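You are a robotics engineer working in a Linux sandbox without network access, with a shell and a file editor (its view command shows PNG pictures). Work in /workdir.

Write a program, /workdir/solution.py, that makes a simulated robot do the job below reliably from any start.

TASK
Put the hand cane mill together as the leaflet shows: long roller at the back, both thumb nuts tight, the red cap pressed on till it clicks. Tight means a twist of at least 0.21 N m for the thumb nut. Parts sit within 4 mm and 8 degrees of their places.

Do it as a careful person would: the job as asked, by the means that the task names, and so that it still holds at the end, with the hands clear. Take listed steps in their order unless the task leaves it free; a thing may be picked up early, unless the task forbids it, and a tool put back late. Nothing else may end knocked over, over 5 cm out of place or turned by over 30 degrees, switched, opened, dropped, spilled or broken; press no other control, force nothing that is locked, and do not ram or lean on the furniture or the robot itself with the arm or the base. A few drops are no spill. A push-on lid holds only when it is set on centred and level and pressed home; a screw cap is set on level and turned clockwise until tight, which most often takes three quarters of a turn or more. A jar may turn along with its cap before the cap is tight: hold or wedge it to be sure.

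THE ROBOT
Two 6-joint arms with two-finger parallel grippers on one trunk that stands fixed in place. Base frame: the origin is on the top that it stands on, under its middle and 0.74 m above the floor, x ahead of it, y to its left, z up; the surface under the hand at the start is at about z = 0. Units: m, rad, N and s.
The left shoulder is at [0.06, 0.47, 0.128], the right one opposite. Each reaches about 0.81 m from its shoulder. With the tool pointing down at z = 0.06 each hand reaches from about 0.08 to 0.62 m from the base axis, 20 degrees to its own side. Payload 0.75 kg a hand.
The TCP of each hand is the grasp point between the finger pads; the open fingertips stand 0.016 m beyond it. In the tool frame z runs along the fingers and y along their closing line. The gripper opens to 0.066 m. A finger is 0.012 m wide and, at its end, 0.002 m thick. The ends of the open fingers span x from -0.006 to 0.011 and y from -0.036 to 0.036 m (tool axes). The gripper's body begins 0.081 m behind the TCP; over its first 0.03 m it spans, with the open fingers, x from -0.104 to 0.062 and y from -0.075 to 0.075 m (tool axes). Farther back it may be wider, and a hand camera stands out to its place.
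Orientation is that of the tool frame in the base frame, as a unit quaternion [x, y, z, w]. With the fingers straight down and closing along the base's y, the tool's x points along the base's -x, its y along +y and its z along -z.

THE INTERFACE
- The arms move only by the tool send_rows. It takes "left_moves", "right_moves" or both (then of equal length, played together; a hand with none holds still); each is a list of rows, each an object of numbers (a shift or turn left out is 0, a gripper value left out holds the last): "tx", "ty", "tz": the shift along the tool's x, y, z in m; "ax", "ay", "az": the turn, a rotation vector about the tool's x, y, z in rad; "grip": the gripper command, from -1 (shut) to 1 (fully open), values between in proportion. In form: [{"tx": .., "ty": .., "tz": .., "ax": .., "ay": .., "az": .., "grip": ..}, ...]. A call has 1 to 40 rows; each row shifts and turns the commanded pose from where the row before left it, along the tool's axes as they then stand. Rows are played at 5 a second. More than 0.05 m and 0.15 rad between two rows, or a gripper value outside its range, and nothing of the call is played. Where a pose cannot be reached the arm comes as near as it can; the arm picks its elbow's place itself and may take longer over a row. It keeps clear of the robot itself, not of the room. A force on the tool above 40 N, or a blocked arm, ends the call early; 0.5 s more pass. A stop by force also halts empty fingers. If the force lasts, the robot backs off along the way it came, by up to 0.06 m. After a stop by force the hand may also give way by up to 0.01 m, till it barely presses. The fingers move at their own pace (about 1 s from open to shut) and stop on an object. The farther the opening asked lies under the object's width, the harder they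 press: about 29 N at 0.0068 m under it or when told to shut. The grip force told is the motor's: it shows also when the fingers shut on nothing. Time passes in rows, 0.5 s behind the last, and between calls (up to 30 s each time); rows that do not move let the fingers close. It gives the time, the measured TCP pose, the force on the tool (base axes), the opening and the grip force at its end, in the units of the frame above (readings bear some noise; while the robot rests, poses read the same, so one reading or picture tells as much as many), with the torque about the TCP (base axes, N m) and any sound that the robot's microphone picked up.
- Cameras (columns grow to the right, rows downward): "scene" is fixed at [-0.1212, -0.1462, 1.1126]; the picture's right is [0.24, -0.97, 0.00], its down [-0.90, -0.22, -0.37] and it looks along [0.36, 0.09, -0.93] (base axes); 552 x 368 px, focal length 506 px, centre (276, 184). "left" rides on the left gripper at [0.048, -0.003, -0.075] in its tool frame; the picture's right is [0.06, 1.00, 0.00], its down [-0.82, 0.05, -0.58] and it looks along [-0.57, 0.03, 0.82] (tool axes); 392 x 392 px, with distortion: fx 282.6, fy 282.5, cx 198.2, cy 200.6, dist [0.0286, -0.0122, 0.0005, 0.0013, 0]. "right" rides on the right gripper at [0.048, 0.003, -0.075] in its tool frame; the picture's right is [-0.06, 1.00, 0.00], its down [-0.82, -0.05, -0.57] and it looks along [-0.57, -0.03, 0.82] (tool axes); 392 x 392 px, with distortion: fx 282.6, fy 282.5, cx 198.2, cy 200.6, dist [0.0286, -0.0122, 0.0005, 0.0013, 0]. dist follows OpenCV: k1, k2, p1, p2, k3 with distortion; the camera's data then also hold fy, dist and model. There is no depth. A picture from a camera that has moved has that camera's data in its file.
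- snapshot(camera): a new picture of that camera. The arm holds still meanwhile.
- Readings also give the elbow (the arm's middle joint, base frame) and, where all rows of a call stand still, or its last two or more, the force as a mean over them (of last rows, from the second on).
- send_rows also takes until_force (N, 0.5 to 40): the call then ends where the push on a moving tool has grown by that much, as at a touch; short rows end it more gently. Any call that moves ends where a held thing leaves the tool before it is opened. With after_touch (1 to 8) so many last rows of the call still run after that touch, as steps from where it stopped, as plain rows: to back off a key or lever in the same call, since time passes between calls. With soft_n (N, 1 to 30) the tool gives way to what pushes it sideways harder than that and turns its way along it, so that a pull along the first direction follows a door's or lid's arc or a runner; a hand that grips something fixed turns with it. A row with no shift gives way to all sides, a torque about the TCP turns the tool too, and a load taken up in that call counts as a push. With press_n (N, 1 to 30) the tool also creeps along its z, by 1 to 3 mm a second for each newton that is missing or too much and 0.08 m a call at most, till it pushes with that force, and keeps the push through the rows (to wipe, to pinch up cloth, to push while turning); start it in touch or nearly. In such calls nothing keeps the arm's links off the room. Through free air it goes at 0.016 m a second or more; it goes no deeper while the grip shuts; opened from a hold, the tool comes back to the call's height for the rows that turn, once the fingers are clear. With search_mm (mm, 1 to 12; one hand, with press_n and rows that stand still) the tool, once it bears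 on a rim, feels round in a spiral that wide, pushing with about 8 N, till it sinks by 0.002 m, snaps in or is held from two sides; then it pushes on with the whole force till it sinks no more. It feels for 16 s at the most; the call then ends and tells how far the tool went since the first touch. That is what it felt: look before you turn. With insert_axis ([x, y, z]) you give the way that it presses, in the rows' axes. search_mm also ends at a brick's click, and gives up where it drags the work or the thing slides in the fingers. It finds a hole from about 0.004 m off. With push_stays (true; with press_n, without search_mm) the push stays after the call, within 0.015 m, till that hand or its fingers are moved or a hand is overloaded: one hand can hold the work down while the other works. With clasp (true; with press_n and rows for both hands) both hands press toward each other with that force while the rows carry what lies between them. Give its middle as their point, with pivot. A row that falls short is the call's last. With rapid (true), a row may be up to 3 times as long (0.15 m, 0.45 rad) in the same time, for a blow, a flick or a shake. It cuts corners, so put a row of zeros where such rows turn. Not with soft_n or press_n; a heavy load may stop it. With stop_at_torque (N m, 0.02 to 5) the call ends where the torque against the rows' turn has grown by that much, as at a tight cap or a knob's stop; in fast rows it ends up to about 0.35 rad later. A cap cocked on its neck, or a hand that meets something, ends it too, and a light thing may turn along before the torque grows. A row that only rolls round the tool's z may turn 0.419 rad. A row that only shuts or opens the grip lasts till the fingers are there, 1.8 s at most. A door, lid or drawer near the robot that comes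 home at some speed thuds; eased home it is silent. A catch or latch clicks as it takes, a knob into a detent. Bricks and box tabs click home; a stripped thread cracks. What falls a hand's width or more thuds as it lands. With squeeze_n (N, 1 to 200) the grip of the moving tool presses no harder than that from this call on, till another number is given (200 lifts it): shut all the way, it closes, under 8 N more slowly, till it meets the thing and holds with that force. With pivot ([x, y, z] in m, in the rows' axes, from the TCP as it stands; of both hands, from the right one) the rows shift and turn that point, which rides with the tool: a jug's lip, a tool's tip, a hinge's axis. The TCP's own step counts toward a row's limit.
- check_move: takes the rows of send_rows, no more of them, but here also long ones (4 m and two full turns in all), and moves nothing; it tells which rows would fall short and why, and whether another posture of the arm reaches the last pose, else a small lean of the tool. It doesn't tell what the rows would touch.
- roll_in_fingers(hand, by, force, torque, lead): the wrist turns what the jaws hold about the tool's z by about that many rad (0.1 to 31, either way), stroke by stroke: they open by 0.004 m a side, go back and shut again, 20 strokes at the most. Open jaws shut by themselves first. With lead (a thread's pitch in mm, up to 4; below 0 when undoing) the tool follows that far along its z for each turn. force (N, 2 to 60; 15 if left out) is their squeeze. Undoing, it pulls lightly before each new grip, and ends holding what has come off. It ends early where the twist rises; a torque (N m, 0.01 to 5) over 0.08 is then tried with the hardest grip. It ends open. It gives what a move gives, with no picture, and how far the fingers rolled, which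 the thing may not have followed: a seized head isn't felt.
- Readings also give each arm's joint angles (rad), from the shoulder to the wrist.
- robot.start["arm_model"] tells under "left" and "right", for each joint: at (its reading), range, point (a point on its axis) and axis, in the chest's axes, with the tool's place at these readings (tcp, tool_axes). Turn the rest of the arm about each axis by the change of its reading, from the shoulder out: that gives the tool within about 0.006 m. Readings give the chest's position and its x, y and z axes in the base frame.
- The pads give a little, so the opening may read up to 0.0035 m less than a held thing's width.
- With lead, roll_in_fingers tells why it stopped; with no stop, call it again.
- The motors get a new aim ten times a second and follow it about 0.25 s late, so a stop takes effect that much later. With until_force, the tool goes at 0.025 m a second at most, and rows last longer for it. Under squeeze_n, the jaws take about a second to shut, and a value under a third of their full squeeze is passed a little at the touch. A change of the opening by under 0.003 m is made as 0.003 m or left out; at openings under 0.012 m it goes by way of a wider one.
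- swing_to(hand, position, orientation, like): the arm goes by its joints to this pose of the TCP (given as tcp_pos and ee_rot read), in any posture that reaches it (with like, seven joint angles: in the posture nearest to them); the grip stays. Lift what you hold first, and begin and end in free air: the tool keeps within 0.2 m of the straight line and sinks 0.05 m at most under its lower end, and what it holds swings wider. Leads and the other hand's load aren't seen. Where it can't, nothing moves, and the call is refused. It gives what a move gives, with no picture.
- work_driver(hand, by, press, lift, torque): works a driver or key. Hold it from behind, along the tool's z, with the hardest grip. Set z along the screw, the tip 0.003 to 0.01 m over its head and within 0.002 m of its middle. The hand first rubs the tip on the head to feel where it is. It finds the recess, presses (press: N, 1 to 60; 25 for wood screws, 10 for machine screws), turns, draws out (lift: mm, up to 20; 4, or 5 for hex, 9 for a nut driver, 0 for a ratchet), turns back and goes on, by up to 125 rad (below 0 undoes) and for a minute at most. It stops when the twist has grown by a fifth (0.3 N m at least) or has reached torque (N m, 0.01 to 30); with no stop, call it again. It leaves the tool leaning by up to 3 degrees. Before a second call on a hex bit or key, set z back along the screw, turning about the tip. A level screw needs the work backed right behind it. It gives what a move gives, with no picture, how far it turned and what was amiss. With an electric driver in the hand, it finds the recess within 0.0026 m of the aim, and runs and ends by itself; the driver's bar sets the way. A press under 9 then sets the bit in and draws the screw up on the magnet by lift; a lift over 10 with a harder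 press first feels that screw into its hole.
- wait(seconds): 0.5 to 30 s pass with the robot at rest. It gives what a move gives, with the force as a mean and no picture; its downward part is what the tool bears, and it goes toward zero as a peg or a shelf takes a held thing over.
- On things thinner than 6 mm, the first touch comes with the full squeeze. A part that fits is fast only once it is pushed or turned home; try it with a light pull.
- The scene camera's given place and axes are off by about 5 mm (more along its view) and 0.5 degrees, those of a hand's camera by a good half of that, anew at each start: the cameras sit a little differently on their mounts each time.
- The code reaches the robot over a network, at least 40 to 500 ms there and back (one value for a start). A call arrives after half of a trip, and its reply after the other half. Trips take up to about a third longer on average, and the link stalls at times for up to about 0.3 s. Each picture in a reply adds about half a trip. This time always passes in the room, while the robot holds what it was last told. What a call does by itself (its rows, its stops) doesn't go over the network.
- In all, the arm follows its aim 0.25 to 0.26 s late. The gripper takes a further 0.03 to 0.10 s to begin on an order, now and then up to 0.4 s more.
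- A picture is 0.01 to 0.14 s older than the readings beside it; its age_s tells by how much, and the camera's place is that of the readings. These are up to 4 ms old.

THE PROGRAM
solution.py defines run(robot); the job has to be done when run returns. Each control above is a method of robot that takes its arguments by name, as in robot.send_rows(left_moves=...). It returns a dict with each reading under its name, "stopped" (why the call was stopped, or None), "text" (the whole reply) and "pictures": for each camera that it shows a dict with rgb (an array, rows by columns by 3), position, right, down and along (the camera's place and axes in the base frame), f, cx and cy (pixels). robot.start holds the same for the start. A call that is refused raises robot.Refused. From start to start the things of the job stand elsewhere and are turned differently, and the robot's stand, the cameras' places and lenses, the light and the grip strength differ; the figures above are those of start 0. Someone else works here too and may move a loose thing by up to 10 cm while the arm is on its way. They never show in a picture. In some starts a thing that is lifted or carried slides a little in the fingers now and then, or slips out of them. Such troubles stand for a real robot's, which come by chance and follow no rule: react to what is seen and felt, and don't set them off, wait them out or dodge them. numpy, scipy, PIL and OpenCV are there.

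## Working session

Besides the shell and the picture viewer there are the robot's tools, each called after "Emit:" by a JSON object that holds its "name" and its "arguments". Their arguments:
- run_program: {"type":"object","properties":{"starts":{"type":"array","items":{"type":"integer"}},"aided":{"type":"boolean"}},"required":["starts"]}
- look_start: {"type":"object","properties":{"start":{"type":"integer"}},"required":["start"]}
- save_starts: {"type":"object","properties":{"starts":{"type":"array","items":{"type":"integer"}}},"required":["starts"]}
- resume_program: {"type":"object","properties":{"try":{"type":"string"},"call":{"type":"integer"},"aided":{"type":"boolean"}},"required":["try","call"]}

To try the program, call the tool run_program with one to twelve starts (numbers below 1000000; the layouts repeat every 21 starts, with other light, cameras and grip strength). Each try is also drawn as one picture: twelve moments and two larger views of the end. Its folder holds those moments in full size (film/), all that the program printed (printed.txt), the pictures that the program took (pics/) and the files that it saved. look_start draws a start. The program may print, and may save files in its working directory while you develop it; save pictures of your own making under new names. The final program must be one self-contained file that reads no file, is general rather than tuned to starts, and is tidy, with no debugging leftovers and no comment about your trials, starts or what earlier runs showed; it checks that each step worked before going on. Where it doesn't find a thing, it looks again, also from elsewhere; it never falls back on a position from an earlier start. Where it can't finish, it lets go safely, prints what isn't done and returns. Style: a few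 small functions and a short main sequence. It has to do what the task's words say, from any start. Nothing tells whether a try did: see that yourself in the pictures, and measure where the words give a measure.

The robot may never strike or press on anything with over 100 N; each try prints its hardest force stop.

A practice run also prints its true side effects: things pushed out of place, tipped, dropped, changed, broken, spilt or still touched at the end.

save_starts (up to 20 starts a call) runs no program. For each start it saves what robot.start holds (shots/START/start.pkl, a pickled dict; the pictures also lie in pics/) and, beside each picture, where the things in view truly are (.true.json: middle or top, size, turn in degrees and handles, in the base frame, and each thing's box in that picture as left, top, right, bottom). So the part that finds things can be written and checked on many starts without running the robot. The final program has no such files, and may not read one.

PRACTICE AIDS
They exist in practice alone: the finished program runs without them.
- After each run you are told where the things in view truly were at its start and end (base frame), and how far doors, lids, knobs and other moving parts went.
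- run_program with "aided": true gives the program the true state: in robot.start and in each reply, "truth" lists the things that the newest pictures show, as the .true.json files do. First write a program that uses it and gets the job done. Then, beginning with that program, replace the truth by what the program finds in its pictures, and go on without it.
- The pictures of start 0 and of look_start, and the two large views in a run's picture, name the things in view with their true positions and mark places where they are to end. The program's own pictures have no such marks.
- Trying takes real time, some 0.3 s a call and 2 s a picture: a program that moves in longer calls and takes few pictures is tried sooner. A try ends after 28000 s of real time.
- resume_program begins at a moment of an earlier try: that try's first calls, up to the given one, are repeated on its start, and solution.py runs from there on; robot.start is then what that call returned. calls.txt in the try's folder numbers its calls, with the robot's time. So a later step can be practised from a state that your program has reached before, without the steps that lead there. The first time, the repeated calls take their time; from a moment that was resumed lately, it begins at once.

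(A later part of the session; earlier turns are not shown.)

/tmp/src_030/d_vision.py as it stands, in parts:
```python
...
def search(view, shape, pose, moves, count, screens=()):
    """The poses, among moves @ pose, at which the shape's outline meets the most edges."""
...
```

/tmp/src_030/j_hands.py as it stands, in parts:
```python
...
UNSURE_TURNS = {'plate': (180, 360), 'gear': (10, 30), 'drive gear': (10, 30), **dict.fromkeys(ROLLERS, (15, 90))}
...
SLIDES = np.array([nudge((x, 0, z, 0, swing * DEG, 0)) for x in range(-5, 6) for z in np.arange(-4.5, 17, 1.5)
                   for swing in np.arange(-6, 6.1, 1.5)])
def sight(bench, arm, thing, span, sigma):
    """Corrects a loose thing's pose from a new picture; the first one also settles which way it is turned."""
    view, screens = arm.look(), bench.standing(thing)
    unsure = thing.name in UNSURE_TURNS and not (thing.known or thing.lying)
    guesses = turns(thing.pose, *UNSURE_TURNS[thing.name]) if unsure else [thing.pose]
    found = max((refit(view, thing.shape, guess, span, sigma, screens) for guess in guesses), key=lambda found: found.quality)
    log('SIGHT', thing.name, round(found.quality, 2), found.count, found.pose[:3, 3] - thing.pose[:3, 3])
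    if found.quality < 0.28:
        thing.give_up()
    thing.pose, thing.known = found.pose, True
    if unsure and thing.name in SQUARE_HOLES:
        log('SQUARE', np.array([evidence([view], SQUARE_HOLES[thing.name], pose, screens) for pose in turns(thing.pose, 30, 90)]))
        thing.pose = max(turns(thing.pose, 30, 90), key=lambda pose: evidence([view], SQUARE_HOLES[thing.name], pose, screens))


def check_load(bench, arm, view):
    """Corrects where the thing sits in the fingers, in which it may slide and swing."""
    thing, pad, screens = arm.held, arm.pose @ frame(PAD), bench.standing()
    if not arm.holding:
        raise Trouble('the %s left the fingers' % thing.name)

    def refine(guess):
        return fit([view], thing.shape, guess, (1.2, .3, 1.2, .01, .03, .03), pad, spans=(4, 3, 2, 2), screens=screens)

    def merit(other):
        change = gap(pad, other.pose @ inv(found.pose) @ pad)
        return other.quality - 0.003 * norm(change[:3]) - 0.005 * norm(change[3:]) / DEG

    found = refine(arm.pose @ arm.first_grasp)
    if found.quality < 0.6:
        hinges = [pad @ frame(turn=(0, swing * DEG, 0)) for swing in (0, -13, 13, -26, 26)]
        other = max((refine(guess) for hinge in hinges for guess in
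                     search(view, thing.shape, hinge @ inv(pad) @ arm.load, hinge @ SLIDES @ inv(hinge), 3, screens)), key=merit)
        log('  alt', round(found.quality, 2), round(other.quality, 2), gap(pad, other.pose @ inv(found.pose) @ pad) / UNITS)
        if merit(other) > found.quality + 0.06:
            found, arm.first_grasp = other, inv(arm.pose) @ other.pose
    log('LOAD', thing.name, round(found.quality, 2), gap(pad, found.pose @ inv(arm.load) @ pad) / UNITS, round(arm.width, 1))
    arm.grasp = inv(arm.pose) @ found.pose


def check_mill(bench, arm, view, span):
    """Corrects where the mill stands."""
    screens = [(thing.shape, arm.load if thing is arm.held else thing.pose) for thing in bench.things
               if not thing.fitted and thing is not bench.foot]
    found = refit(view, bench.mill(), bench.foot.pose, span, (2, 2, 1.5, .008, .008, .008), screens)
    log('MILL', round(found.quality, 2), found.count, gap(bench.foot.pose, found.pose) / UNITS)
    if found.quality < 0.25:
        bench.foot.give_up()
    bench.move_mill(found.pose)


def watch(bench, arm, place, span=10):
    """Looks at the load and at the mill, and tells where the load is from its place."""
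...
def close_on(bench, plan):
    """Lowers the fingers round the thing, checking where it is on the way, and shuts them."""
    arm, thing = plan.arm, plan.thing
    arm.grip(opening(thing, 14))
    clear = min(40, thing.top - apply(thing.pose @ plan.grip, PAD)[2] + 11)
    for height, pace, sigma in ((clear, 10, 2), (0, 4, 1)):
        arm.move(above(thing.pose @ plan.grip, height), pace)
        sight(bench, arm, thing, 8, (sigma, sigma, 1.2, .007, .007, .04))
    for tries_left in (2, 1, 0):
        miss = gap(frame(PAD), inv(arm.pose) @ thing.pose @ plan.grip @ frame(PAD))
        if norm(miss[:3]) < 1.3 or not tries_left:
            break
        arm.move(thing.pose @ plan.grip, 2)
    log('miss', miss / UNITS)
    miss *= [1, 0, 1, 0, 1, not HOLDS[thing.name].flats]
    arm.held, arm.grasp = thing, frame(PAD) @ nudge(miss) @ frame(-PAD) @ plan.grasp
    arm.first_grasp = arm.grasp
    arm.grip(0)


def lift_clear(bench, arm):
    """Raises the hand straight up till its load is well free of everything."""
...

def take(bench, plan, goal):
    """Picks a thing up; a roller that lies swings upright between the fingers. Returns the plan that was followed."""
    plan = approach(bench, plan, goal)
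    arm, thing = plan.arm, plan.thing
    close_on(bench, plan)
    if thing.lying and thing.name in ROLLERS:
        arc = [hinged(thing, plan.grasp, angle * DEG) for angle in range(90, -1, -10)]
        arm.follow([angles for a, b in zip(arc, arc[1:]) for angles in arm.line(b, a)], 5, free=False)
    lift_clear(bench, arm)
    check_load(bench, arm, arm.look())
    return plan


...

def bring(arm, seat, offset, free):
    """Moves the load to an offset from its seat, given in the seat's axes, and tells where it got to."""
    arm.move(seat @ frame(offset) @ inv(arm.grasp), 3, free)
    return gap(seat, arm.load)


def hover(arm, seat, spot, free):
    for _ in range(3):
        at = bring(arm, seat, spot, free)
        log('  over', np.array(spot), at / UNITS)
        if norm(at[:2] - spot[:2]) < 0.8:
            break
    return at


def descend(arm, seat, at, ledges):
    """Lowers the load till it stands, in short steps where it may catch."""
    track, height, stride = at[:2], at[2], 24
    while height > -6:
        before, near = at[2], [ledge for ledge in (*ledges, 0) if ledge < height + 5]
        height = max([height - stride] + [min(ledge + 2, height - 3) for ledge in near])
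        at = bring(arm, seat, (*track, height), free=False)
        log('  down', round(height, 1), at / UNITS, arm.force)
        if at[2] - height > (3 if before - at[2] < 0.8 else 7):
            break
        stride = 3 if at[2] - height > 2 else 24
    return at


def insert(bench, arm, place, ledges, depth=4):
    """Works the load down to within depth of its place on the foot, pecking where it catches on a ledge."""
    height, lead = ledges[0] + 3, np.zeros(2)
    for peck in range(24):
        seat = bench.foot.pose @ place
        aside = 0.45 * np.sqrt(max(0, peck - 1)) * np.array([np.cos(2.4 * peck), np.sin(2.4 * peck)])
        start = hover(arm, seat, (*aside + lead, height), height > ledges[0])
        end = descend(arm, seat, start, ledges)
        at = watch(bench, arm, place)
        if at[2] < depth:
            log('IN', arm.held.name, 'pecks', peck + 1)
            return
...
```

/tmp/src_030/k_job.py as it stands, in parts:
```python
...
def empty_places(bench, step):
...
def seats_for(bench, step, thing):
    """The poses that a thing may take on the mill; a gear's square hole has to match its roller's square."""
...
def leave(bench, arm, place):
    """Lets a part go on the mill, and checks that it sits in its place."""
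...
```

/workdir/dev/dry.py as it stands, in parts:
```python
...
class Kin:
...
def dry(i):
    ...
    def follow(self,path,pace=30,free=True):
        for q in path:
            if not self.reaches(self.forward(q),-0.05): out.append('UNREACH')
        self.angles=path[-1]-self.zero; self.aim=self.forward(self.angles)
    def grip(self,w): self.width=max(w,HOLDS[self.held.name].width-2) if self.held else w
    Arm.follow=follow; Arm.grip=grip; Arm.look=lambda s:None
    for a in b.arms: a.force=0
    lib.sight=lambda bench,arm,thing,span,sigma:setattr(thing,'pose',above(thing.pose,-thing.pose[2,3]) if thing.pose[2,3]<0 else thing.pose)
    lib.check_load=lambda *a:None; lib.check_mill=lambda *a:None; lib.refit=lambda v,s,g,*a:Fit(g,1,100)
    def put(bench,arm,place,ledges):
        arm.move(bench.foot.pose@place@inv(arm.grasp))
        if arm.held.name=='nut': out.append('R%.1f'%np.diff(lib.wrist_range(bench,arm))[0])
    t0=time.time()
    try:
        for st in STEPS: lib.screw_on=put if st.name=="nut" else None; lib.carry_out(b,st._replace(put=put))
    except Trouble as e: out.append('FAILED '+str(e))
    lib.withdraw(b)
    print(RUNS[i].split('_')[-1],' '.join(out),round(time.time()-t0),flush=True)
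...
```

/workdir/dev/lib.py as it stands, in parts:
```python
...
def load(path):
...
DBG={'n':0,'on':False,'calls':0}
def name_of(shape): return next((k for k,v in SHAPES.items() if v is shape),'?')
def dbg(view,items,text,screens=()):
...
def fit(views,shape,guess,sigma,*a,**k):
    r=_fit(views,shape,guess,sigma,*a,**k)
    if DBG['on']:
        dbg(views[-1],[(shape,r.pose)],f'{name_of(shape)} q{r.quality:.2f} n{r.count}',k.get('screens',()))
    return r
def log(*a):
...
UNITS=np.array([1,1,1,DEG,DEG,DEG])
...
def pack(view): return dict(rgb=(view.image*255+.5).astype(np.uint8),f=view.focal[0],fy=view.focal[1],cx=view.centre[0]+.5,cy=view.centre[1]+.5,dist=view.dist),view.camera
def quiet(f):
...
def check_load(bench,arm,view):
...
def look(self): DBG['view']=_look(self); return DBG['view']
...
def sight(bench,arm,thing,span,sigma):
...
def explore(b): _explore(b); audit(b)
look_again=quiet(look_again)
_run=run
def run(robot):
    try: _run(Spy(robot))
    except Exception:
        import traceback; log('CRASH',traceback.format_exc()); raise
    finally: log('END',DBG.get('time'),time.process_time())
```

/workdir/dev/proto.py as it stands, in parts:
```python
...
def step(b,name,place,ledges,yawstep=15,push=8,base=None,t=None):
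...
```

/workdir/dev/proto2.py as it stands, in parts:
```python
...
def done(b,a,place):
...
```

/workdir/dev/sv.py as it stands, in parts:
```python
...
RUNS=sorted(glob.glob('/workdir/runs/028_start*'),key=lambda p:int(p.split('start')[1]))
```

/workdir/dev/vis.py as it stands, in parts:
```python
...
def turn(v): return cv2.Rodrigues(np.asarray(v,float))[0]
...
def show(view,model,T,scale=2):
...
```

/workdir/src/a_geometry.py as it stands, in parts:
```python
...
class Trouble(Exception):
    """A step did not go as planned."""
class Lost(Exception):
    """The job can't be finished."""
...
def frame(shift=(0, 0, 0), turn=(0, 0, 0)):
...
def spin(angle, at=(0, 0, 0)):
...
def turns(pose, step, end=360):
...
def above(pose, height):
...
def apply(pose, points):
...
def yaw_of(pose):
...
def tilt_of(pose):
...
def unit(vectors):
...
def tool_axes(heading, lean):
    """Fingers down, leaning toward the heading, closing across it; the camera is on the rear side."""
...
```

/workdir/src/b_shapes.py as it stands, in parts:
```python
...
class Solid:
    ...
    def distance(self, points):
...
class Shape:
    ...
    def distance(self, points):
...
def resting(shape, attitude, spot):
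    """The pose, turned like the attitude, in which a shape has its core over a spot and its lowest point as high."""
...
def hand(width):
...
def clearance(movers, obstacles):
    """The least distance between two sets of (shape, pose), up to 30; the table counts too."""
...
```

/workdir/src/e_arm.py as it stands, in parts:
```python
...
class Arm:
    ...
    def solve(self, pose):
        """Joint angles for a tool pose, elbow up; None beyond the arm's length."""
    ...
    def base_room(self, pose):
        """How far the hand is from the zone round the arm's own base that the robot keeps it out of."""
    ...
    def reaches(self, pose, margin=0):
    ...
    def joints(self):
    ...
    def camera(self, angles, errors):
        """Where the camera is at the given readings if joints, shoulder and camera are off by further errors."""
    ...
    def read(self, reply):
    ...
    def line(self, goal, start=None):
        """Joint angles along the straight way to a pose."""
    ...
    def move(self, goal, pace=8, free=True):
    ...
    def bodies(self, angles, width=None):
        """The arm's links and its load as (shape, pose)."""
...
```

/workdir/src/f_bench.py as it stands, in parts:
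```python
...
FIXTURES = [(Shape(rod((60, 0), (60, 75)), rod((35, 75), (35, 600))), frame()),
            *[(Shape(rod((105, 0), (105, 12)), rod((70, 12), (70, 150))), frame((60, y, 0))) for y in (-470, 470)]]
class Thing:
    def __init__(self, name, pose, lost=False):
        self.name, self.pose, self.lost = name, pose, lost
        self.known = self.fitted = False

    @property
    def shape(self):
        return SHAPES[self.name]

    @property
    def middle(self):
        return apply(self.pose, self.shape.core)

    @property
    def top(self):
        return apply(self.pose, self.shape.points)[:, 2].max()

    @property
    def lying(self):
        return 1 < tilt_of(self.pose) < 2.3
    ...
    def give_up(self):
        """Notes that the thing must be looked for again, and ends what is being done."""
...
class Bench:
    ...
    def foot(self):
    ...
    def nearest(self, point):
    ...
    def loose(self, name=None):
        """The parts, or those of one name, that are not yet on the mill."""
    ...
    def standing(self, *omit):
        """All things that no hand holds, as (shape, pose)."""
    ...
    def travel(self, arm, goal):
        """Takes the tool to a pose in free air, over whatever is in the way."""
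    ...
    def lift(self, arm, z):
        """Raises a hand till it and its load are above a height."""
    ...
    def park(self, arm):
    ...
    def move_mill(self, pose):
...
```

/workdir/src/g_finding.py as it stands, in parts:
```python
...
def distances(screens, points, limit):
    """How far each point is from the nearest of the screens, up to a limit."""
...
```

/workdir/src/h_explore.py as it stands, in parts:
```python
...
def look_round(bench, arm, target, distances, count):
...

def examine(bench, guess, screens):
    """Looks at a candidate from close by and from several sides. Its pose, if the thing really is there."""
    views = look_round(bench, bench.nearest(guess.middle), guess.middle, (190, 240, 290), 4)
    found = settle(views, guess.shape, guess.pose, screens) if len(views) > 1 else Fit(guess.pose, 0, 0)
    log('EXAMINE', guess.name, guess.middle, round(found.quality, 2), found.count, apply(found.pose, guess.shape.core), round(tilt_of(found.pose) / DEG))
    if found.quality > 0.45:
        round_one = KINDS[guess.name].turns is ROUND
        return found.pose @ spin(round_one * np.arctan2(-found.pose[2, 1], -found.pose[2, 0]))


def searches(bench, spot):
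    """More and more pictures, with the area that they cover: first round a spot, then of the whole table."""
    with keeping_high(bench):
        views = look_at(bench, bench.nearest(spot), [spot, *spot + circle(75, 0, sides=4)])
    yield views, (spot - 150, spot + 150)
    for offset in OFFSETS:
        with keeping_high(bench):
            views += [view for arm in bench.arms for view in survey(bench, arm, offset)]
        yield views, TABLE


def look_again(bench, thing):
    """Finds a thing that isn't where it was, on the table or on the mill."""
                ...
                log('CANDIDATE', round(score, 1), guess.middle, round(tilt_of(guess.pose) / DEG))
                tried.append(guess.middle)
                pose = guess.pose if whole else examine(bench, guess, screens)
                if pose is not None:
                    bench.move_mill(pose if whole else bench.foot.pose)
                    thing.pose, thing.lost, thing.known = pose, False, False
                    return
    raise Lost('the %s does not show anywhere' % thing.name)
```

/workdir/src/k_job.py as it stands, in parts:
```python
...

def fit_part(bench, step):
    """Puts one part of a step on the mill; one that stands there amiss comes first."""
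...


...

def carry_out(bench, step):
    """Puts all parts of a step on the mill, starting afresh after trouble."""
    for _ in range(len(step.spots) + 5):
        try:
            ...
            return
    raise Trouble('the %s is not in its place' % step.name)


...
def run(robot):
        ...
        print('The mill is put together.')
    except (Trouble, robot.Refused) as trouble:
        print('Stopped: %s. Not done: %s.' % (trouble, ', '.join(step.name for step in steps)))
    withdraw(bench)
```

```bash
cd /workdir; cat > src/i_plan.py <<'E'


# ---------------------------------------------------------------- choosing an arm and a grip

# seats: gives the poses at which a thing may end; rise: the height that it is lowered from.
Goal = namedtuple('Goal', 'seats rise coaxial', defaults=(45, False))
# grip: the tool's pose on the thing as it rests; grasp: the thing's pose in the tool once it is lifted.
Plan = namedtuple('Plan', 'cost arm thing grip grasp seat', defaults=(None,) * 5)
LEANS = np.radians([0, 12, 24, 36, 45, -12, -24, -36])
SIDE_LEANS = np.radians([24, 36, 41, 45, 50, 54, 70, 90, -24, -36, -41, -45, -50, -54, -70, -90])
DEEP = PAD - [0, 0, 3]


def tipped(thing, angle):
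    """The pose of a thing that lies, when its top end has been raised till it leans by the angle."""
    pose = spin(np.arctan2(thing.pose[1, 2], thing.pose[0, 2]), thing.pose[:3, 3]) @ frame(turn=(0, angle, 0))
    return above(pose, thing.bottom - apply(pose, thing.shape.points)[:, 2].min())


def hinged(thing, grasp, part):
    """The tool's pose on a roller that has swung part of the way up between the fingers, to end in the given grasp."""
    tool, point = tipped(thing, 0) @ inv(grasp), apply(inv(grasp), DEEP)
    return frame(apply(tipped(thing, (1 - part) * tilt_of(thing.pose)), point) - apply(tool, DEEP)) @ tool


def grasps(hold, leans, headings, point):
    """Poses of a thing in the tool, with a point between the fingers on its axis."""
    for lean, heading in itertools.product(leans, headings):
        height = hold.tips + (FINGER[0][4] - point[2]) * np.cos(lean) + 5 * np.sin(abs(lean))
        yield inv(frame((0, 0, height)) @ tool_axes(heading * DEG, lean) @ frame(-point))


def grips(thing, coaxial):
    """The ways to take a thing, each as the tool poses that it passes in doing so, and the grasp that results."""
    hold, flip = thing.hold, frame((0, 0, thing.shape.height), (0, np.pi, 0))
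    if thing.swings:
        return [([hinged(thing, grasp, part) for part in (0, 1 / 3, 1)], grasp)
                for grasp in grasps(hold, LEANS, hold.headings[:2], PAD)]
    leans, point = (LEANS[:1], PAD * [0, 1, 1]) if coaxial else (SIDE_LEANS, DEEP) if thing.lying else (LEANS, PAD)
    options = [grasp @ flip if thing.upturned else grasp for grasp in grasps(hold, leans, hold.headings, point)]
    poses = [thing.pose, thing.pose @ flip] if thing.name == 'spacer' else [thing.pose]
    return [([pose @ inv(grasp)], grasp) for pose in poses for grasp in options]


def effort(arm, poses, rise, width, obstacles):
    """How awkward it is to work at the first of some tool poses, pass the others and rise; infinite if it can't be done."""
    work, poses = poses[0], [*poses, above(poses[-1], rise)]
    if work[2, 2] > -0.53 or apply(work, hand(width).points)[:, 2].min() < -2:
        return np.inf
    if not all(arm.reaches(pose, 0.08) for pose in poses):
        return np.inf
    angles = [arm.solve(pose) for pose in poses]
    room = min(clearance(arm.bodies(joints, width)[:3], obstacles) for joints in angles)
    if room < 1.5:
        return np.inf
    return ((np.pi - tilt_of(work)) / (15 * DEG) + 10 * abs(work[2, 1]) + 8 * max(0, 1.0 - min(joints[2] for joints in angles))
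            + 0.4 * abs(angles[0][5]) + 30 / (room + 3) + 0.4 * max(0, 18 - arm.base_room(work)))


def opening(thing, margin):
    return min(OPEN, thing.hold.width + margin)


def cheapest(plans):
    return min(plans, key=lambda plan: plan.cost, default=Plan(np.inf))


def takings(bench, thing, omit=None, coaxial=False):
    """The ways to take a thing, with how awkward each is."""
    obstacles = bench.standing(thing, omit) + FIXTURES
    return [Plan(effort(arm, tools, 50, opening(thing, 14), obstacles), arm, thing, inv(thing.pose) @ tools[0], grasp)
            for tools, grasp in grips(thing, coaxial) for arm in bench.arms]


def plan_move(bench, thing, goal):
    """The least awkward way to take a thing to its goal."""
    best, known, obstacles, seats = Plan(np.inf, thing=thing), {}, bench.standing(thing) + FIXTURES, list(goal.seats(thing))
    for plan in sorted(takings(bench, thing, coaxial=goal.coaxial), key=lambda plan: plan.cost):
        for seat in seats if plan.cost < best.cost else ():
            pose = seat @ inv(plan.grasp)
            key = plan.arm, *np.round(pose[:3] * [20, 20, 20, .3]).ravel()
            if key not in known:
                known[key] = effort(plan.arm, [pose], goal.rise, opening(thing, 8), obstacles)
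            best = cheapest([best, plan._replace(cost=plan.cost + 1.5 * known[key], seat=seat)])
    return best


def upright(thing, place):
    """Poses at which a thing stands at a place, at any turn."""
    return turns(place @ spin(yaw_of(inv(place) @ (tipped(thing, 0) if thing.lying else thing.pose))), 15)


def roomy(bench, thing, seats):
    """Those of some seats on the table at which a thing keeps clear of all others."""
    obstacles = bench.standing(thing) + FIXTURES
    return [seat for seat in seats if clearance([(thing.shape, above(seat, 10))], obstacles) > 12]


def on_table(bench, spots):
    return Goal(lambda thing: roomy(bench, thing, [seat for spot in spots for seat in upright(thing, frame(spot))]))


def on_its_side(bench, spot, direction):
    attitudes = turns(spin(direction) @ frame(turn=(0, np.pi / 2, 0)), 15)
    return Goal(lambda thing: roomy(bench, thing, [resting(thing.shape, attitude, spot) for attitude in attitudes]))


def free_spots(bench, thing):
    """Free places on the table, well apart, those that both arms reach best first."""
    spots, chosen = np.mgrid[60:480:20, -400:401:20, :1].reshape(3, -1).T, []
    room = (np.min([distances(bench.standing(thing) + FIXTURES, spots + [0, 0, z], 100) for z in (5, 20)], 0)
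            - min(30, norm(thing.shape.points[:, :2], axis=1).max()))
    reach = np.max([norm(spots[:, :2] - arm.shoulder[:2], axis=1) for arm in bench.arms], 0)
    order = np.argsort(np.maximum(reach, 500) - 1.5 * np.minimum(room, 60))
    for spot in spots[order[room[order] > 20]]:
        if all(norm(spot - other) > 50 for other in chosen) and on_table(bench, [spot]).seats(thing):
            chosen.append(spot)
    return chosen


def stopover(bench, thing, stops, goal, limit):
    """That one of the stops, if any, by way of which a thing gets to its goal less awkwardly than the limit."""
    home, best = thing.pose, None
    for stop in stops:
        there = plan_move(bench, thing, stop)
        if there.cost < limit:
            thing.pose = there.seat
            cost = max(there.cost, plan_move(bench, thing, goal).cost)
            thing.pose = home
            if cost < limit:
                best, limit = stop, cost
        if limit < 14:
            break
    return best
E
python3 - <<'E'
def sub(f,a,b,n=1):
    s=open('src/'+f).read(); assert s.count(a)>=1,(f,a); 
    if n==1: assert s.count(a)==1,(f,a,s.count(a))
    open('src/'+f,'w').write(s.replace(a,b))
sub('f_bench.py','''    @property
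    def lying(self):''','''    @property
    def bottom(self):
        return apply(self.pose, self.shape.points)[:, 2].min()

    @property
    def lying(self):''')
sub('f_bench.py','''    @property
    def upturned(self):''','''    @property
    def swings(self):
        """Whether the thing is heavy enough to swing upright when it is lifted by its top end."""
        return self.lying and self.name in ROLLERS

    @property
    def upturned(self):''')
sub('h_explore.py','''                tried.append(guess.middle)
                pose = guess.pose if whole else examine(bench, guess, screens)
                if pose is not None:
                    bench.move_mill(pose if whole else bench.foot.pose)
                    thing.pose, thing.lost, thing.known = pose, False, False
                    return
''','''                tried.append(guess.middle)
                if whole:
                    bench.move_mill(guess.pose)
                thing.pose = guess.pose
                if whole or examine(bench, thing, screens):
                    thing.lost = thing.known = False
                    return
''')
s=open('src/h_explore.py').read()
a=s.index('def examine'); b=s.index('def searches')
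s=s[:a]+'''def examine(bench, thing, screens):
    """Looks at a thing from close by and from several sides to settle its pose. False if it isn't there."""
    views = look_round(bench, bench.nearest(thing.middle), thing.middle, (190, 240, 290), 4)
    if len(views) < 2:
        return False
    found = settle(views, thing.shape, thing.pose, screens)
    log('EXAMINE', thing.name, thing.middle, round(found.quality, 2), found.count, apply(found.pose, thing.shape.core), round(tilt_of(found.pose) / DEG))
    thing.pose = found.pose
    if KINDS[thing.name].turns is ROUND:
        thing.pose = thing.pose @ spin(np.arctan2(-thing.pose[2, 1], -thing.pose[2, 0]))
    return found.quality > 0.45


'''+s[b:]
open('src/h_explore.py','w').write(s)

f='j_hands.py'
sub(f,'''    if found.quality < 0.28:
        thing.give_up()''','''    if found.quality < 0.36:
        thing.give_up()''')
sub(f,'''    unsure = thing.name in UNSURE_TURNS and not (thing.known or thing.lying)''','''    unsure = thing.name in UNSURE_TURNS and not (thing.known or thing.swings)''')
sub(f,'''    """Corrects where the thing sits in the fingers, in which it may slide and swing."""''','''    """Corrects where the thing sits in the fingers, in which it may slide and swing. False if that doesn't show."""''')
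sub(f,'''    if found.quality < 0.6:
        hinges = [pad @ frame(turn=(0, swing * DEG, 0)) for swing in (0, -13, 13, -26, 26)]
        other = max((refine(guess) for hinge in hinges for guess in
                     search(view, thing.shape, hinge @ inv(pad) @ arm.load, hinge @ SLIDES @ inv(hinge), 3, screens)), key=merit)
        log('  alt', round(found.quality, 2), round(other.quality, 2), gap(pad, other.pose @ inv(found.pose) @ pad) / UNITS)
        if merit(other) > found.quality + 0.06:
            found, arm.first_grasp = other, inv(arm.pose) @ other.pose
''','''    for good, swings in ((0.6, range(-26, 27, 13)), (0.45, range(-91, 92, 13))):
        if found.quality < good:
            hinges = [pad @ frame(turn=(0, swing * DEG, 0)) for swing in swings]
            other = max((refine(guess) for hinge in hinges for guess in search(
                view, thing.shape, hinge @ inv(pad) @ arm.load, hinge @ SLIDES @ inv(hinge), 3, screens)), key=merit)
            log('  alt', round(found.quality, 2), round(other.quality, 2), gap(pad, other.pose @ inv(found.pose) @ pad) / UNITS)
            if merit(other) > found.quality + 0.06:
                found, arm.first_grasp = other, inv(arm.pose) @ other.pose
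''')
sub(f,'''0.005 * norm(change[3:]) / DEG''','''0.005 * min(30, norm(change[3:]) / DEG)''')
sub(f,'''    arm.grasp = inv(arm.pose) @ found.pose
''','''    arm.grasp = inv(arm.pose) @ found.pose
    return found.quality > 0.38
''')
sub(f,'''    """Corrects where the mill stands."""''','''    """Corrects where the mill stands, if enough of it shows."""''')
sub(f,'''    if found.quality < 0.25:
        bench.foot.give_up()
    bench.move_mill(found.pose)''','''    if found.count > 80:
        if found.quality < 0.3:
            bench.foot.give_up()
        bench.move_mill(found.pose)''')
sub(f,'''    check_load(bench, arm, view)
    log('SEEN', gap(bench.foot.pose @ place, arm.load) / UNITS)
''','''    shown, end = check_load(bench, arm, view), bench.foot.pose @ place @ inv(arm.grasp)
    log('SEEN', gap(bench.foot.pose @ place, arm.load) / UNITS)
    if not (shown and arm.reaches(end) and clearance(arm.bodies(arm.solve(end))[:3], bench.standing() + FIXTURES) > -2):
        raise Trouble('the %s has shifted too far in the fingers' % arm.held.name)
''')
sub(f,'''not HOLDS[thing.name].flats]''','''not thing.hold.flats]''')
sub(f,'''    if thing.lying and thing.name in ROLLERS:
        arc = [hinged(thing, plan.grasp, angle * DEG) for angle in range(90, -1, -10)]
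        arm.follow([angles for a, b in zip(arc, arc[1:]) for angles in arm.line(b, a)], 5, free=False)
''','''    if thing.swings:
        arc = [hinged(thing, plan.grasp, part) for part in np.linspace(0, 1, 10)]
        arm.grip(0, newtons=6)
        arm.follow([angles for a, b in zip(arc, arc[1:]) for angles in arm.line(b, a)], 5, free=False)
        arm.grip(0)
''')
s=open('src/'+f).read()
a=s.index('def bring('); 
s=s[:a]+'''def bring(arm, seat, offset, free):
    """Moves the load to an offset from its seat, given in upright axes on the seat, and tells where it got to."""
    axes = seat if tilt_of(seat) < 0.1 else frame(seat[:3, 3])
    arm.move(axes @ frame(offset) @ inv(axes) @ seat @ inv(arm.grasp), 3, free)
    return gap(axes, arm.load @ inv(seat) @ axes)


def hover(arm, seat, spot, free):
    for _ in range(3):
        at = bring(arm, seat, spot, free)
        log('  over', np.array(spot), at / UNITS)
        if norm(at[:2] - spot[:2]) < 0.8:
            break
    return at


def descend(arm, seat, at, ledges):
    """Lowers the load till it stands, in short and gentle steps where it may catch."""
    track, height, stride = at[:2], at[2], 24
    while height > -6:
        before, near = at[2], [ledge for ledge in (*ledges, 0) if ledge < height + 4]
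        height = max([height - stride] + [min(ledge + 2, height - 2.2) for ledge in near])
        at = bring(arm, seat, (*track, height), free=False)
        log('  down', round(height, 1), at / UNITS, arm.force)
        lag, caught = at[2] - height, before - at[2] < 0.8 or any(-3 < at[2] - ledge < 1 for ledge in ledges)
        if lag > (2.3 if caught else 6):
            break
        stride = 3 if lag > 2 else 24
    return at


def insert(bench, arm, place, ledges, depth=4):
    """Works the load down to within depth of its place on the foot, pecking where it catches on a ledge."""
    height, lead = ledges[0] + 3, np.zeros(2)
    for peck in range(14):
        seat = bench.foot.pose @ place
        aside = 0.55 * np.sqrt(max(0, peck - 1)) * np.array([np.cos(2.4 * peck), np.sin(2.4 * peck)])
        start = hover(arm, seat, (*aside + lead, height), height > ledges[0])
        end = descend(arm, seat, start, ledges)
        at = watch(bench, arm, place)
        if at[2] < depth:
            log('IN', arm.held.name, 'pecks', peck + 1)
            return
        lead, rise = np.clip(0.7 * lead + 0.3 * (start - end)[:2], -1.5, 1.5), 3 + 20 * norm(at[3:5])
        height = at[2] + rise
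        arm.move(above(arm.pose, rise), 3, free=False)
    raise Trouble('the %s does not go in' % arm.held.name)


def let_go(arm):
    """Opens the fingers and draws them up past the thing, which it returns."""
    thing, pose = arm.held, arm.load
    arm.grip(opening(thing, 8))
    thing.pose, thing.known, arm.held = pose, False, None
    arm.move(above(arm.pose, min(45, thing.top - arm.lowest + 15)), 5, free=False)
    return thing


def set_down(bench, arm, seat):
    """Puts the load on the table."""
    bench.travel(arm, above(seat, 16) @ inv(arm.grasp))
    check_load(bench, arm, arm.look())
    descend(arm, seat, hover(arm, seat, (0, 0, 6), True), [])
    thing = let_go(arm)
    sight(bench, arm, thing, 15, (3, 3, 2, .02, .02, .05))


def put_aside(bench, arm):
    """Sets the load down on the free spot that is easiest to get to: upright if it can, else as it hangs."""
    lift_clear(bench, arm)
    check_load(bench, arm, arm.look())
    thing, obstacles, spots = arm.held, bench.standing() + FIXTURES, free_spots(bench, arm.held)[:20]
    for attitude in (np.eye(4), arm.load):
        seats = [resting(thing.shape, spin(turn * DEG) @ attitude, spot) for spot in spots for turn in range(0, 360, 30)]
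        plan = cheapest(Plan(effort(arm, [seat @ inv(arm.grasp)], 45, opening(thing, 8), obstacles), seat=seat)
                        for seat in roomy(bench, thing, seats))
        if plan.cost < np.inf:
            bench.park(bench.other(arm))
            return set_down(bench, arm, plan.seat)
    raise Trouble('no room to put the %s down' % thing.name)


def shift(bench, thing, goal):
    """Moves a loose thing to a goal on the table."""
    log('SHIFT', thing.name, thing.middle)
    plan = plan_move(bench, thing, goal)
    if not plan.arm:
        raise Trouble('no way to move the %s' % thing.name)
    plan = take(bench, plan, goal)
    set_down(bench, plan.arm, plan.seat)


def make_room(bench, thing):
    """Moves the neighbour that is most in the way of taking a thing, if there is one; True if so."""
    neighbours = [other for other in bench.loose() if other is not thing and norm(other.middle - thing.middle) < 150]
    costs = [cheapest(takings(bench, thing, other)).cost for other in neighbours]
    if not neighbours or min(costs) + 6 >= cheapest(takings(bench, thing)).cost:
        return False
    neighbour = neighbours[np.argmin(costs)]
    shift(bench, neighbour, on_table(bench, [spot for spot in free_spots(bench, neighbour) if norm(spot - thing.middle) > 130][:6]))
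    return True


def hand_over(bench, thing, goal, limit):
    """Stands a thing where it is easier to take on, or first lays it down where it can be stood up; True if it can."""
    spots = free_spots(bench, thing)
    stop = stopover(bench, thing, [on_table(bench, [spot]) for spot in spots[:12]], goal, limit - 3)
    if not stop and limit == np.inf and (thing.upturned or thing.lying and not thing.swings):
        stops = [on_its_side(bench, spot, turn * DEG) for spot in spots[:5] for turn in range(0, 360, 45)]
        stop = stopover(bench, thing, stops, on_table(bench, spots[:3]), limit)
    if stop:
        shift(bench, thing, stop)
    return bool(stop)


def fetch(bench, things, goal):
    """Takes the handiest of some things, after moving it or a neighbour if that is needed. Returns the plan."""
    for _ in range(5):
        plan = cheapest(plan_move(bench, thing, goal) for thing in things)
        if plan.cost < 20 or not (make_room(bench, plan.thing) or hand_over(bench, plan.thing, goal, plan.cost)):
            if plan.arm:
                return take(bench, plan, goal)
            break
    raise Trouble('no way to take the %s to its place' % things[0].name)
'''
open('src/'+f,'w').write(s)

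f='k_job.py'
s=open('src/'+f).read()
a=s.index('def fit_part('); b=s.index('def carry_out')
s=s[:a]+'''def carry_over(bench, arm, place, rise):
    """Brings the load over its place. The plate would hide the mill from there, so it goes a little past it first."""
    goal = above(bench.foot.pose @ place, rise) @ inv(arm.grasp)
    for past in (75, 55, 40) if arm.held.name == 'plate' else ():
        stop = frame(-past * unit(goal[:3, 0] * [1, 1, 0])) @ goal
        if arm.reaches(stop) and clearance(arm.bodies(arm.solve(stop)), bench.obstacles(arm)) > 8:
            bench.travel(arm, stop)
            watch(bench, arm, place, 20)
            break
    bench.travel(arm, above(bench.foot.pose @ place, rise) @ inv(arm.grasp))
    watch(bench, arm, place, 20)


def fit_part(bench, step):
    """Puts one part of a step on the mill; one that is on the foot but not in its place comes first."""
    things = bench.loose(step.name)
    amiss = [thing for thing in things if bench.foot.shape.distance(apply(inv(bench.foot.pose), [thing.middle]) * [1, 1, 0])[0] < 5]
    plan = fetch(bench, amiss or things, Goal(partial(seats_for, bench, step), step.ledges[0] + 15, step.put is screw_on))
    arm, place = plan.arm, inv(bench.foot.pose) @ plan.seat
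    carry_over(bench, arm, place, step.ledges[0] + 12)
    step.put(bench, arm, place, step.ledges)
    leave(bench, arm, place)


def recover(bench):
    """Finds what has been lost, and empties the hands."""
    for arm in bench.arms:
        if arm.held:
            arm.grip(0)
        if arm.held and not arm.holding:
            arm.held.pose, arm.held.lost = frame(arm.load[:3, 3] * [1, 1, 0]), True
            arm.held = None
            bench.lift(arm, 165)
            arm.grip(OPEN)
    for thing in [thing for thing in bench.things if thing.lost]:
        look_again(bench, thing)
    for arm in bench.arms:
        if arm.held:
            put_aside(bench, arm)


'''+s[b:]
s=s.replace("len(step.spots) + 5","len(step.spots) + 7").replace("    raise Trouble('the %s is not in its place' % step.name)","    raise Lost('the %s is not in its place' % step.name)").replace("except (Trouble, robot.Refused) as trouble:\n        print('Stopped","except (Lost, Trouble, robot.Refused) as trouble:\n        print('Stopped")
open('src/'+f,'w').write(s)

s=open('dev/lib.py').read()
s=s.replace("    if DBG['on']:\n        dbg(views[-1]","    if DBG['on'] and views:\n        dbg(views[-1]")
s=s.replace("look_again=quiet(look_again)","""look_again=quiet(look_again)
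_settle=settle
def settle(views,shape,guess,screens):
    r=_settle(views,shape,guess,screens)
    with open('examine.pkl','ab') as f: pickle.dump(dict(views=[(pack(v),[(sh.points,v.camera@p) for sh,p in v.screens]) for v in views],name=name_of(shape),guess=guess,screens=[(name_of(a),p) for a,p in screens if name_of(a)!='?'],truth=DBG.get('truth'),call=DBG['calls']),f)
    DBG['on']=True
    for v in views: dbg(v,[(shape,r.pose)],f'examine q{r.quality:.2f}',screens)
    DBG['on']=False
    return r""")
open('dev/lib.py','w').write(s)
s=open('dev/dry.py').read()
s=s.replace("def grip(self,w): self.width=max(w,HOLDS[self.held.name].width-2)","def grip(self,w,newtons=200): self.width=max(w,self.held.hold.width-2)").replace("lib.check_load=lambda *a:None;","lib.check_load=lambda *a:True;").replace("except Trouble as e","except (Trouble,Lost) as e")
open('dev/dry.py','w').write(s)
E
export OMP_NUM_THREADS=1 OPENBLAS_NUM_THREADS=1; cd dev; (python3 dry.py 0 1 2 3 4 5 > /tmp/d1.txt 2>&1 & python3 dry.py 6 7 8 9 10 11 > /tmp/d2.txt 2>&1; wait); cat /tmp/d1.txt /tmp/d2.txt
```

```text
start0 cu:r14/36 bu:r11/0 bu:r12/12 bu:l16/24 sh:l8/24 [SHIFT gear] ge:r6/0 sh:r9/24 lo:l11/36 sp:r6/0 sp:l6/12 pl:r8/0 nu:r7/0 R5.5 nu:r14/0 R5.5 dr:r5/0 ge:r10/0 ge:r11/0 cr:r7/0 ca:l17/36 20
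Traceback (most recent call last):
  File "/workdir/dev/dry.py", line 39, in <module>
    for i in map(int,sys.argv[1:]): dry(i)
                                    ~~~^^^
  File "/workdir/dev/dry.py", line 33, in dry
    for st in STEPS: lib.screw_on=put if st.name=="nut" else None; lib.carry_out(b,st._replace(put=put))
                                                                   ~~~~~~~~~~~~~^^^^^^^^^^^^^^^^^^^^^^^^
  File "/workdir/src/k_job.py", line 171, in carry_out
    fit_part(bench, step)
    ~~~~~~~~^^^^^^^^^^^^^
  File "/workdir/src/k_job.py", line 141, in fit_part
    plan = fetch(bench, amiss or things, Goal(partial(seats_for, bench, step), step.ledges[0] + 15, step.put is screw_on))
  File "/workdir/src/j_hands.py", line 260, in fetch
    if plan.cost < 20 or not (make_room(bench, plan.thing) or hand_over(bench, plan.thing, goal, plan.cost)):
                              ~~~~~~~~~^^^^^^^^^^^^^^^^^^^
  File "/workdir/src/j_hands.py", line 235, in make_room
    neighbours = [other for other in bench.loose() if other is not thing and norm(other.middle - thing.middle) < 150]
                                                                                                 ^^^^^^^^^^^^
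AttributeError: 'NoneType' object has no attribute 'middle'
start10 cu:l7/0 bu:l9/0 bu:l9/0 bu:l9/0 sh:l2/0 sh:l7/24 lo:l4/0 sp:l4/0 sp:l8/12 pl:r12/12 nu:r7/0 R5.5 [SHIFT nut] nu:r7/0 nu:l9/0 R5.5 dr:r9/24 ge:r11/0 ge:l12/0 cr:r12/24 ca:l8/0 24
start13 cu:r12/24 bu:r10/0 bu:r15/24 bu:l16/36 sh:r7/24 sh:l11/45 lo:l10/36 sp:r4/0 sp:r11/36 pl:r8/0 [SHIFT nut] nu:r11/12 nu:r7/0 R5.5 [SHIFT nut] nu:r11/24 nu:r7/0 R5.5 dr:r5/0 ge:r10/0 ge:r10/0 cr:r7/0 ca:l16/36 29
start17 cu:l9/12 bu:l9/0 bu:l10/0 bu:l12/12 sh:l4/12 sh:l7/24 lo:l7/12 sp:l4/0 sp:l12/36 pl:r12/24 nu:r7/0 R5.5 [SHIFT nut] nu:r4/0 nu:l7/0 R5.5 dr:r9/24 ge:r12/12 ge:r17/36 cr:r11/24 ca:l14/24 22
start18 cu:l7/0 bu:l9/0 bu:r10/0 bu:l10/0 sh:l2/0 sh:l4/0 lo:l3/0 sp:l4/0 sp:r8/12 pl:r12/12 nu:r7/0 R5.5 [SHIFT nut] nu:r6/0 nu:l8/0 R5.5 dr:r8/12 ge:r12/12 ge:r17/24 cr:r10/12 ca:l11/12 22
start19 cu:l8/0 bu:l9/0 bu:l10/0 bu:r11/12 sh:l2/0 sh:l3/0 lo:l6/12 sp:l4/0 sp:l6/0 pl:r14/24 nu:r7/0 R5.5 [SHIFT nut] nu:r6/0 nu:l7/0 R5.5 dr:r12/36 ge:l14/12 ge:r14/24 cr:r13/24 ca:l12/12 24
start20 cu:r11/12 bu:r9/0 bu:r11/0 bu:r11/0 sh:r5/12 sh:l7/24 lo:l9/36 sp:r4/0 sp:r6/12 pl:r8/0 nu:r7/0 R5.5 nu:r12/0 R5.5 dr:r5/0 ge:r10/0 ge:r10/0 cr:r6/0 ca:l16/24 28
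```

```bash
cd /workdir/dev; export OMP_NUM_THREADS=1 OPENBLAS_NUM_THREADS=1; python3 - <<'E'
from sv import *
from collections import Counter
for i in range(12):
    things,_=pickle.load(open(RUNS[i]+'/found.pkl','rb')); c=Counter(n for n,p in things)
    print(i,{k:c[k]-v.count for k,v in KINDS.items() if c[k]!=v.count})
E
sed -i 's/    except (Trouble,Lost) as e: out.append(.FAILED .+str(e))/    except (Trouble,Lost,AttributeError) as e: out.append("FAILED "+str(e))/' dry.py; (python3 dry.py 1 2 3 > /tmp/d1.txt 2>&1 & python3 dry.py 4 5 > /tmp/d2.txt 2>&1; wait); cat /tmp/d1.txt /tmp/d2.txt
```

```text
0 {}
1 {'gear': -1}
2 {}
3 {}
4 {}
5 {}
6 {}
7 {}
8 {}
9 {}
10 {}
11 {}
start1 cu:r11/12 bu:r10/0 bu:r12/12 bu:r15/24 sh:l6/24 sh:l11/36 lo:l10/36 sp:l6/0 sp:r8/24 pl:r8/0 nu:r7/0 R5.5 nu:r7/0 R5.5 dr:r5/0 ge:r10/0 FAILED 'NoneType' object has no attribute 'middle' 19
start3 cu:l7/0 bu:l9/0 bu:l9/0 bu:l12/12 sh:l6/12 [SHIFT spacer] sp:l3/0 sh:l7/24 lo:l6/12 sp:l4/0 sp:r4/0 pl:r8/0 nu:r7/0 R5.5 nu:r11/0 R5.5 dr:r5/0 ge:r10/0 ge:r10/0 cr:r6/0 ca:l11/12 27
start5 cu:l7/0 bu:l9/0 bu:l9/0 bu:l13/12 sh:l2/0 sh:l6/12 lo:l8/24 sp:l4/0 sp:l10/24 pl:r8/0 nu:r7/0 R5.5 [SHIFT nut] nu:r7/0 nu:l9/0 R5.5 dr:r6/0 ge:r10/0 ge:r17/36 cr:r7/0 ca:l11/12 27
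start7 cu:l8/0 bu:l9/0 bu:l9/0 bu:l13/12 sh:l3/0 sh:l4/0 lo:l3/0 sp:l4/0 sp:l18/50 pl:r17/36 nu:r13/0 R5.5 [SHIFT nut] nu:r5/0 nu:l7/0 R5.5 dr:l11/36 ge:l12/12 [SHIFT gear] ge:r7/0 ge:l10/0 cr:r15/45 ca:l8/0 22
start8 cu:l13/24 bu:r10/0 bu:l14/24 bu:l16/36 sh:l7/24 sh:l12/45 lo:l9/36 sp:r4/0 sp:r6/12 pl:r8/0 nu:r7/0 R5.5 nu:r7/0 R5.5 dr:r5/0 ge:r10/0 ge:r10/0 cr:r11/12 ca:l16/36 18
```

```bash
cd /workdir/dev; cat > dry2.py <<'E'
"""kinematic test of fallen poses: python3 dry2.py layout seed..."""
import dry
from dry import *
_carry=lib.carry_out
def test(i,seed):
    rng=np.random.default_rng(seed)
    def carry(b,st):
        L=b.loose(st.name)
        if st.name in FALLEN and st.name not in ROLLERS and L:
            t=L[0]; tilt=rng.choice(FALLEN[st.name][1:])
            for _ in range(200):
                spot=np.array([rng.uniform(120,480),rng.uniform(-420,420),0])
                P=resting(t.shape,spin(rng.uniform(0,6.28))@frame(turn=(0,tilt*DEG,0)),spot)
                if clearance([(t.shape,above(P,10))],b.standing(t)+FIXTURES)>5: break
            t.pose=P; lib.log('TROUBLE',f'<{st.name} {tilt} {spot[:2].round()}>')
        try: _carry(b,st)
        except Lost as e:
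            lib.log('TROUBLE','XXXXXX')
            for t,p in zip(b.loose(st.name),lib.empty_places(b,st)): t.pose=next(lib.seats_for(b,st,t)); t.fitted=True
    lib.carry_out=carry; lib.print=lambda *a:None
    dry(i)
for i in map(int,sys.argv[1:]): test(i,i)
E
export OMP_NUM_THREADS=1 OPENBLAS_NUM_THREADS=1; nohup python3 dry2.py 0 2 3 6 9 > /tmp/d1.txt 2>&1 &
cd /workdir; cat solution.py
```

```text
import sys; sys.path.insert(0,'/workdir/dev')
from lib import run
```

Emit:
{"name": "run_program", "arguments": {"starts": [18,3], "aided": true}}

```text
start 18: the program ran to its end; ended at 2621 s after 1068 calls; force stops 2, the hardest at 47 N; side effects: none; picture: runs/031_start18/film.png
truly, at the start (base frame, m): mill foot middle [0.22, 0.06, 0.061], turned 126.0 degrees; bush middle [0.301, -0.129, 0.011], turned -90.0 degrees; long roller middle [0.4, 0.28, 0.077], turned -90.0 degrees; drive gear middle [0.412, -0.149, 0.012], turned -6.0 degrees; bush middle [0.472, 0.451, 0.011], turned 105.0 degrees; short roller middle [0.29, 0.29, 0.052], turned 29.0 degrees; gear middle [0.111, -0.294, 0.008], turned -6.0 degrees; bush middle [0.554, 0.342, 0.011], turned 5.0 degrees; short roller middle [0.524, 0.277, 0.052], turned 156.0 degrees; gear middle [0.192, -0.445, 0.008], turned -102.0 degrees; spacer middle [0.415, -0.002, 0.034], turned -5.0 degrees; spacer middle [0.411, 0.113, 0.034], turned 127.0 degrees; strainer cup middle [0.069, 0.253, 0.015], turned -141.0 degrees; bearing plate middle [0.415, -0.322, 0.018], turned -94.0 degrees; crank middle [0.269, -0.373, 0.032], turned 12.0 degrees; thumb nut middle [0.32, -0.272, 0.008], turned 136.0 degrees
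truly, at the end (base frame, m): mill foot middle [0.22, 0.06, 0.061], turned 126.0 degrees; drive gear middle [0.196, 0.044, 0.122], turned 35.0 degrees; gear middle [0.238, 0.024, 0.117], turned 21.0 degrees; short roller middle [0.192, 0.088, 0.073], turned -159.0 degrees; gear middle [0.192, 0.089, 0.117], turned -161.0 degrees; bearing plate middle [0.205, 0.05, 0.103], turned 125.0 degrees; crank middle [0.166, 0.022, 0.164], turned -144.0 degrees; thumb nut middle [0.266, -0.036, 0.115], turned 140.0 degrees; thumb nut middle [0.144, 0.135, 0.115], turned -174.0 degrees; crank cap middle [0.196, 0.044, 0.159], turned -43.0 degrees; plate rest middle [0.415, -0.322, 0.007], turned -94.0 degrees; roller block middle [0.399, 0.28, 0.013], turned -90.0 degrees
Trouble with the cap: the cap has shifted too far in the fingers.
Trouble with the cap: the cap does not click.
Trouble with the cap: the left arm stopped short.
Stopped: the cap does not show anywhere. Not done: cap.

start 3: the program ran to its end; ended at 3035 s after 1485 calls; force stops 8, the hardest at 49 N; side effects: sh gear2 is still touched; picture: runs/031_start3/film.png
truly, at the start (base frame, m): mill foot middle [0.136, -0.05, 0.061], turned -91.0 degrees; bush middle [0.275, 0.146, 0.011], turned -86.0 degrees; long roller middle [0.363, 0.216, 0.077], turned -82.0 degrees; drive gear middle [0.326, -0.15, 0.012], turned 90.0 degrees; bush middle [0.127, 0.25, 0.011], turned 102.0 degrees; short roller middle [0.462, 0.328, 0.022], turned 94.0 degrees; gear middle [0.502, -0.273, 0.008], turned -62.0 degrees; bush middle [0.181, 0.189, 0.011], turned 89.0 degrees; short roller middle [0.419, 0.026, 0.052], turned 21.0 degrees; gear middle [0.206, -0.394, 0.008], turned 73.0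 degrees; spacer middle [0.498, 0.313, 0.034], turned -21.0 degrees; spacer middle [0.43, 0.448, 0.034], turned 89.0 degrees; strainer cup middle [0.206, 0.361, 0.015], turned 77.0 degrees; bearing plate middle [0.405, -0.325, 0.018], turned -90.0 degrees; crank middle [0.278, -0.26, 0.032], turned -111.0 degrees; thumb nut middle [0.251, -0.146, 0.008], turned -76.0 degrees
truly, at the end (base frame, m): mill foot middle [0.136, -0.05, 0.061], turned -91.0 degrees; long roller middle [0.168, -0.052, 0.091], turned -91.0 degrees; drive gear middle [0.168, -0.051, 0.122], turned 89.0 degrees; short roller middle [0.144, -0.09, 0.073], turned -15.0 degrees; gear middle [0.06, -0.257, 0.008], turned 1.0 degrees; short roller middle [0.145, -0.01, 0.073], turned -43.0 degrees; gear middle [0.265, -0.539, 0.304], turned 13.0 degrees; spacer middle [0.153, -0.155, 0.064], turned -39.0 degrees; spacer middle [0.157, 0.054, 0.064], turned 24.0 degrees; strainer cup middle [0.112, -0.05, 0.031], turned 77.0 degrees; bearing plate middle [0.156, -0.051, 0.103], turned -91.0 degrees; crank middle [0.278, -0.26, 0.032], turned -111.0 degrees; thumb nut middle [0.157, 0.054, 0.115], turned -50.0 degrees; thumb nut middle [0.153, -0.156, 0.115], turned -112.0 degrees; crank cap middle [0.188, 0.287, 0.009], turned -28.0 degrees; plate rest middle [0.405, -0.325, 0.007], turned -90.0 degrees
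Trouble with the bush: the bush is not where it should be.
Trouble with the short roller: the short roller does not go in.
Trouble with the gear: the gear does not go in.
Trouble with the gear: the gear does not go in.
Trouble with the gear: the gear does not go in.
Trouble with the gear: the right arm stopped short.
Trouble with the gear: the right arm stopped short.
Trouble with the gear: the right arm stopped short.
Trouble with the gear: the right arm stopped short.
Trouble with the gear: the right arm stopped short.
Trouble with the gear: the right arm stopped short.
Stopped: the gear is not in its place. Not done: gear, crank, cap.
```

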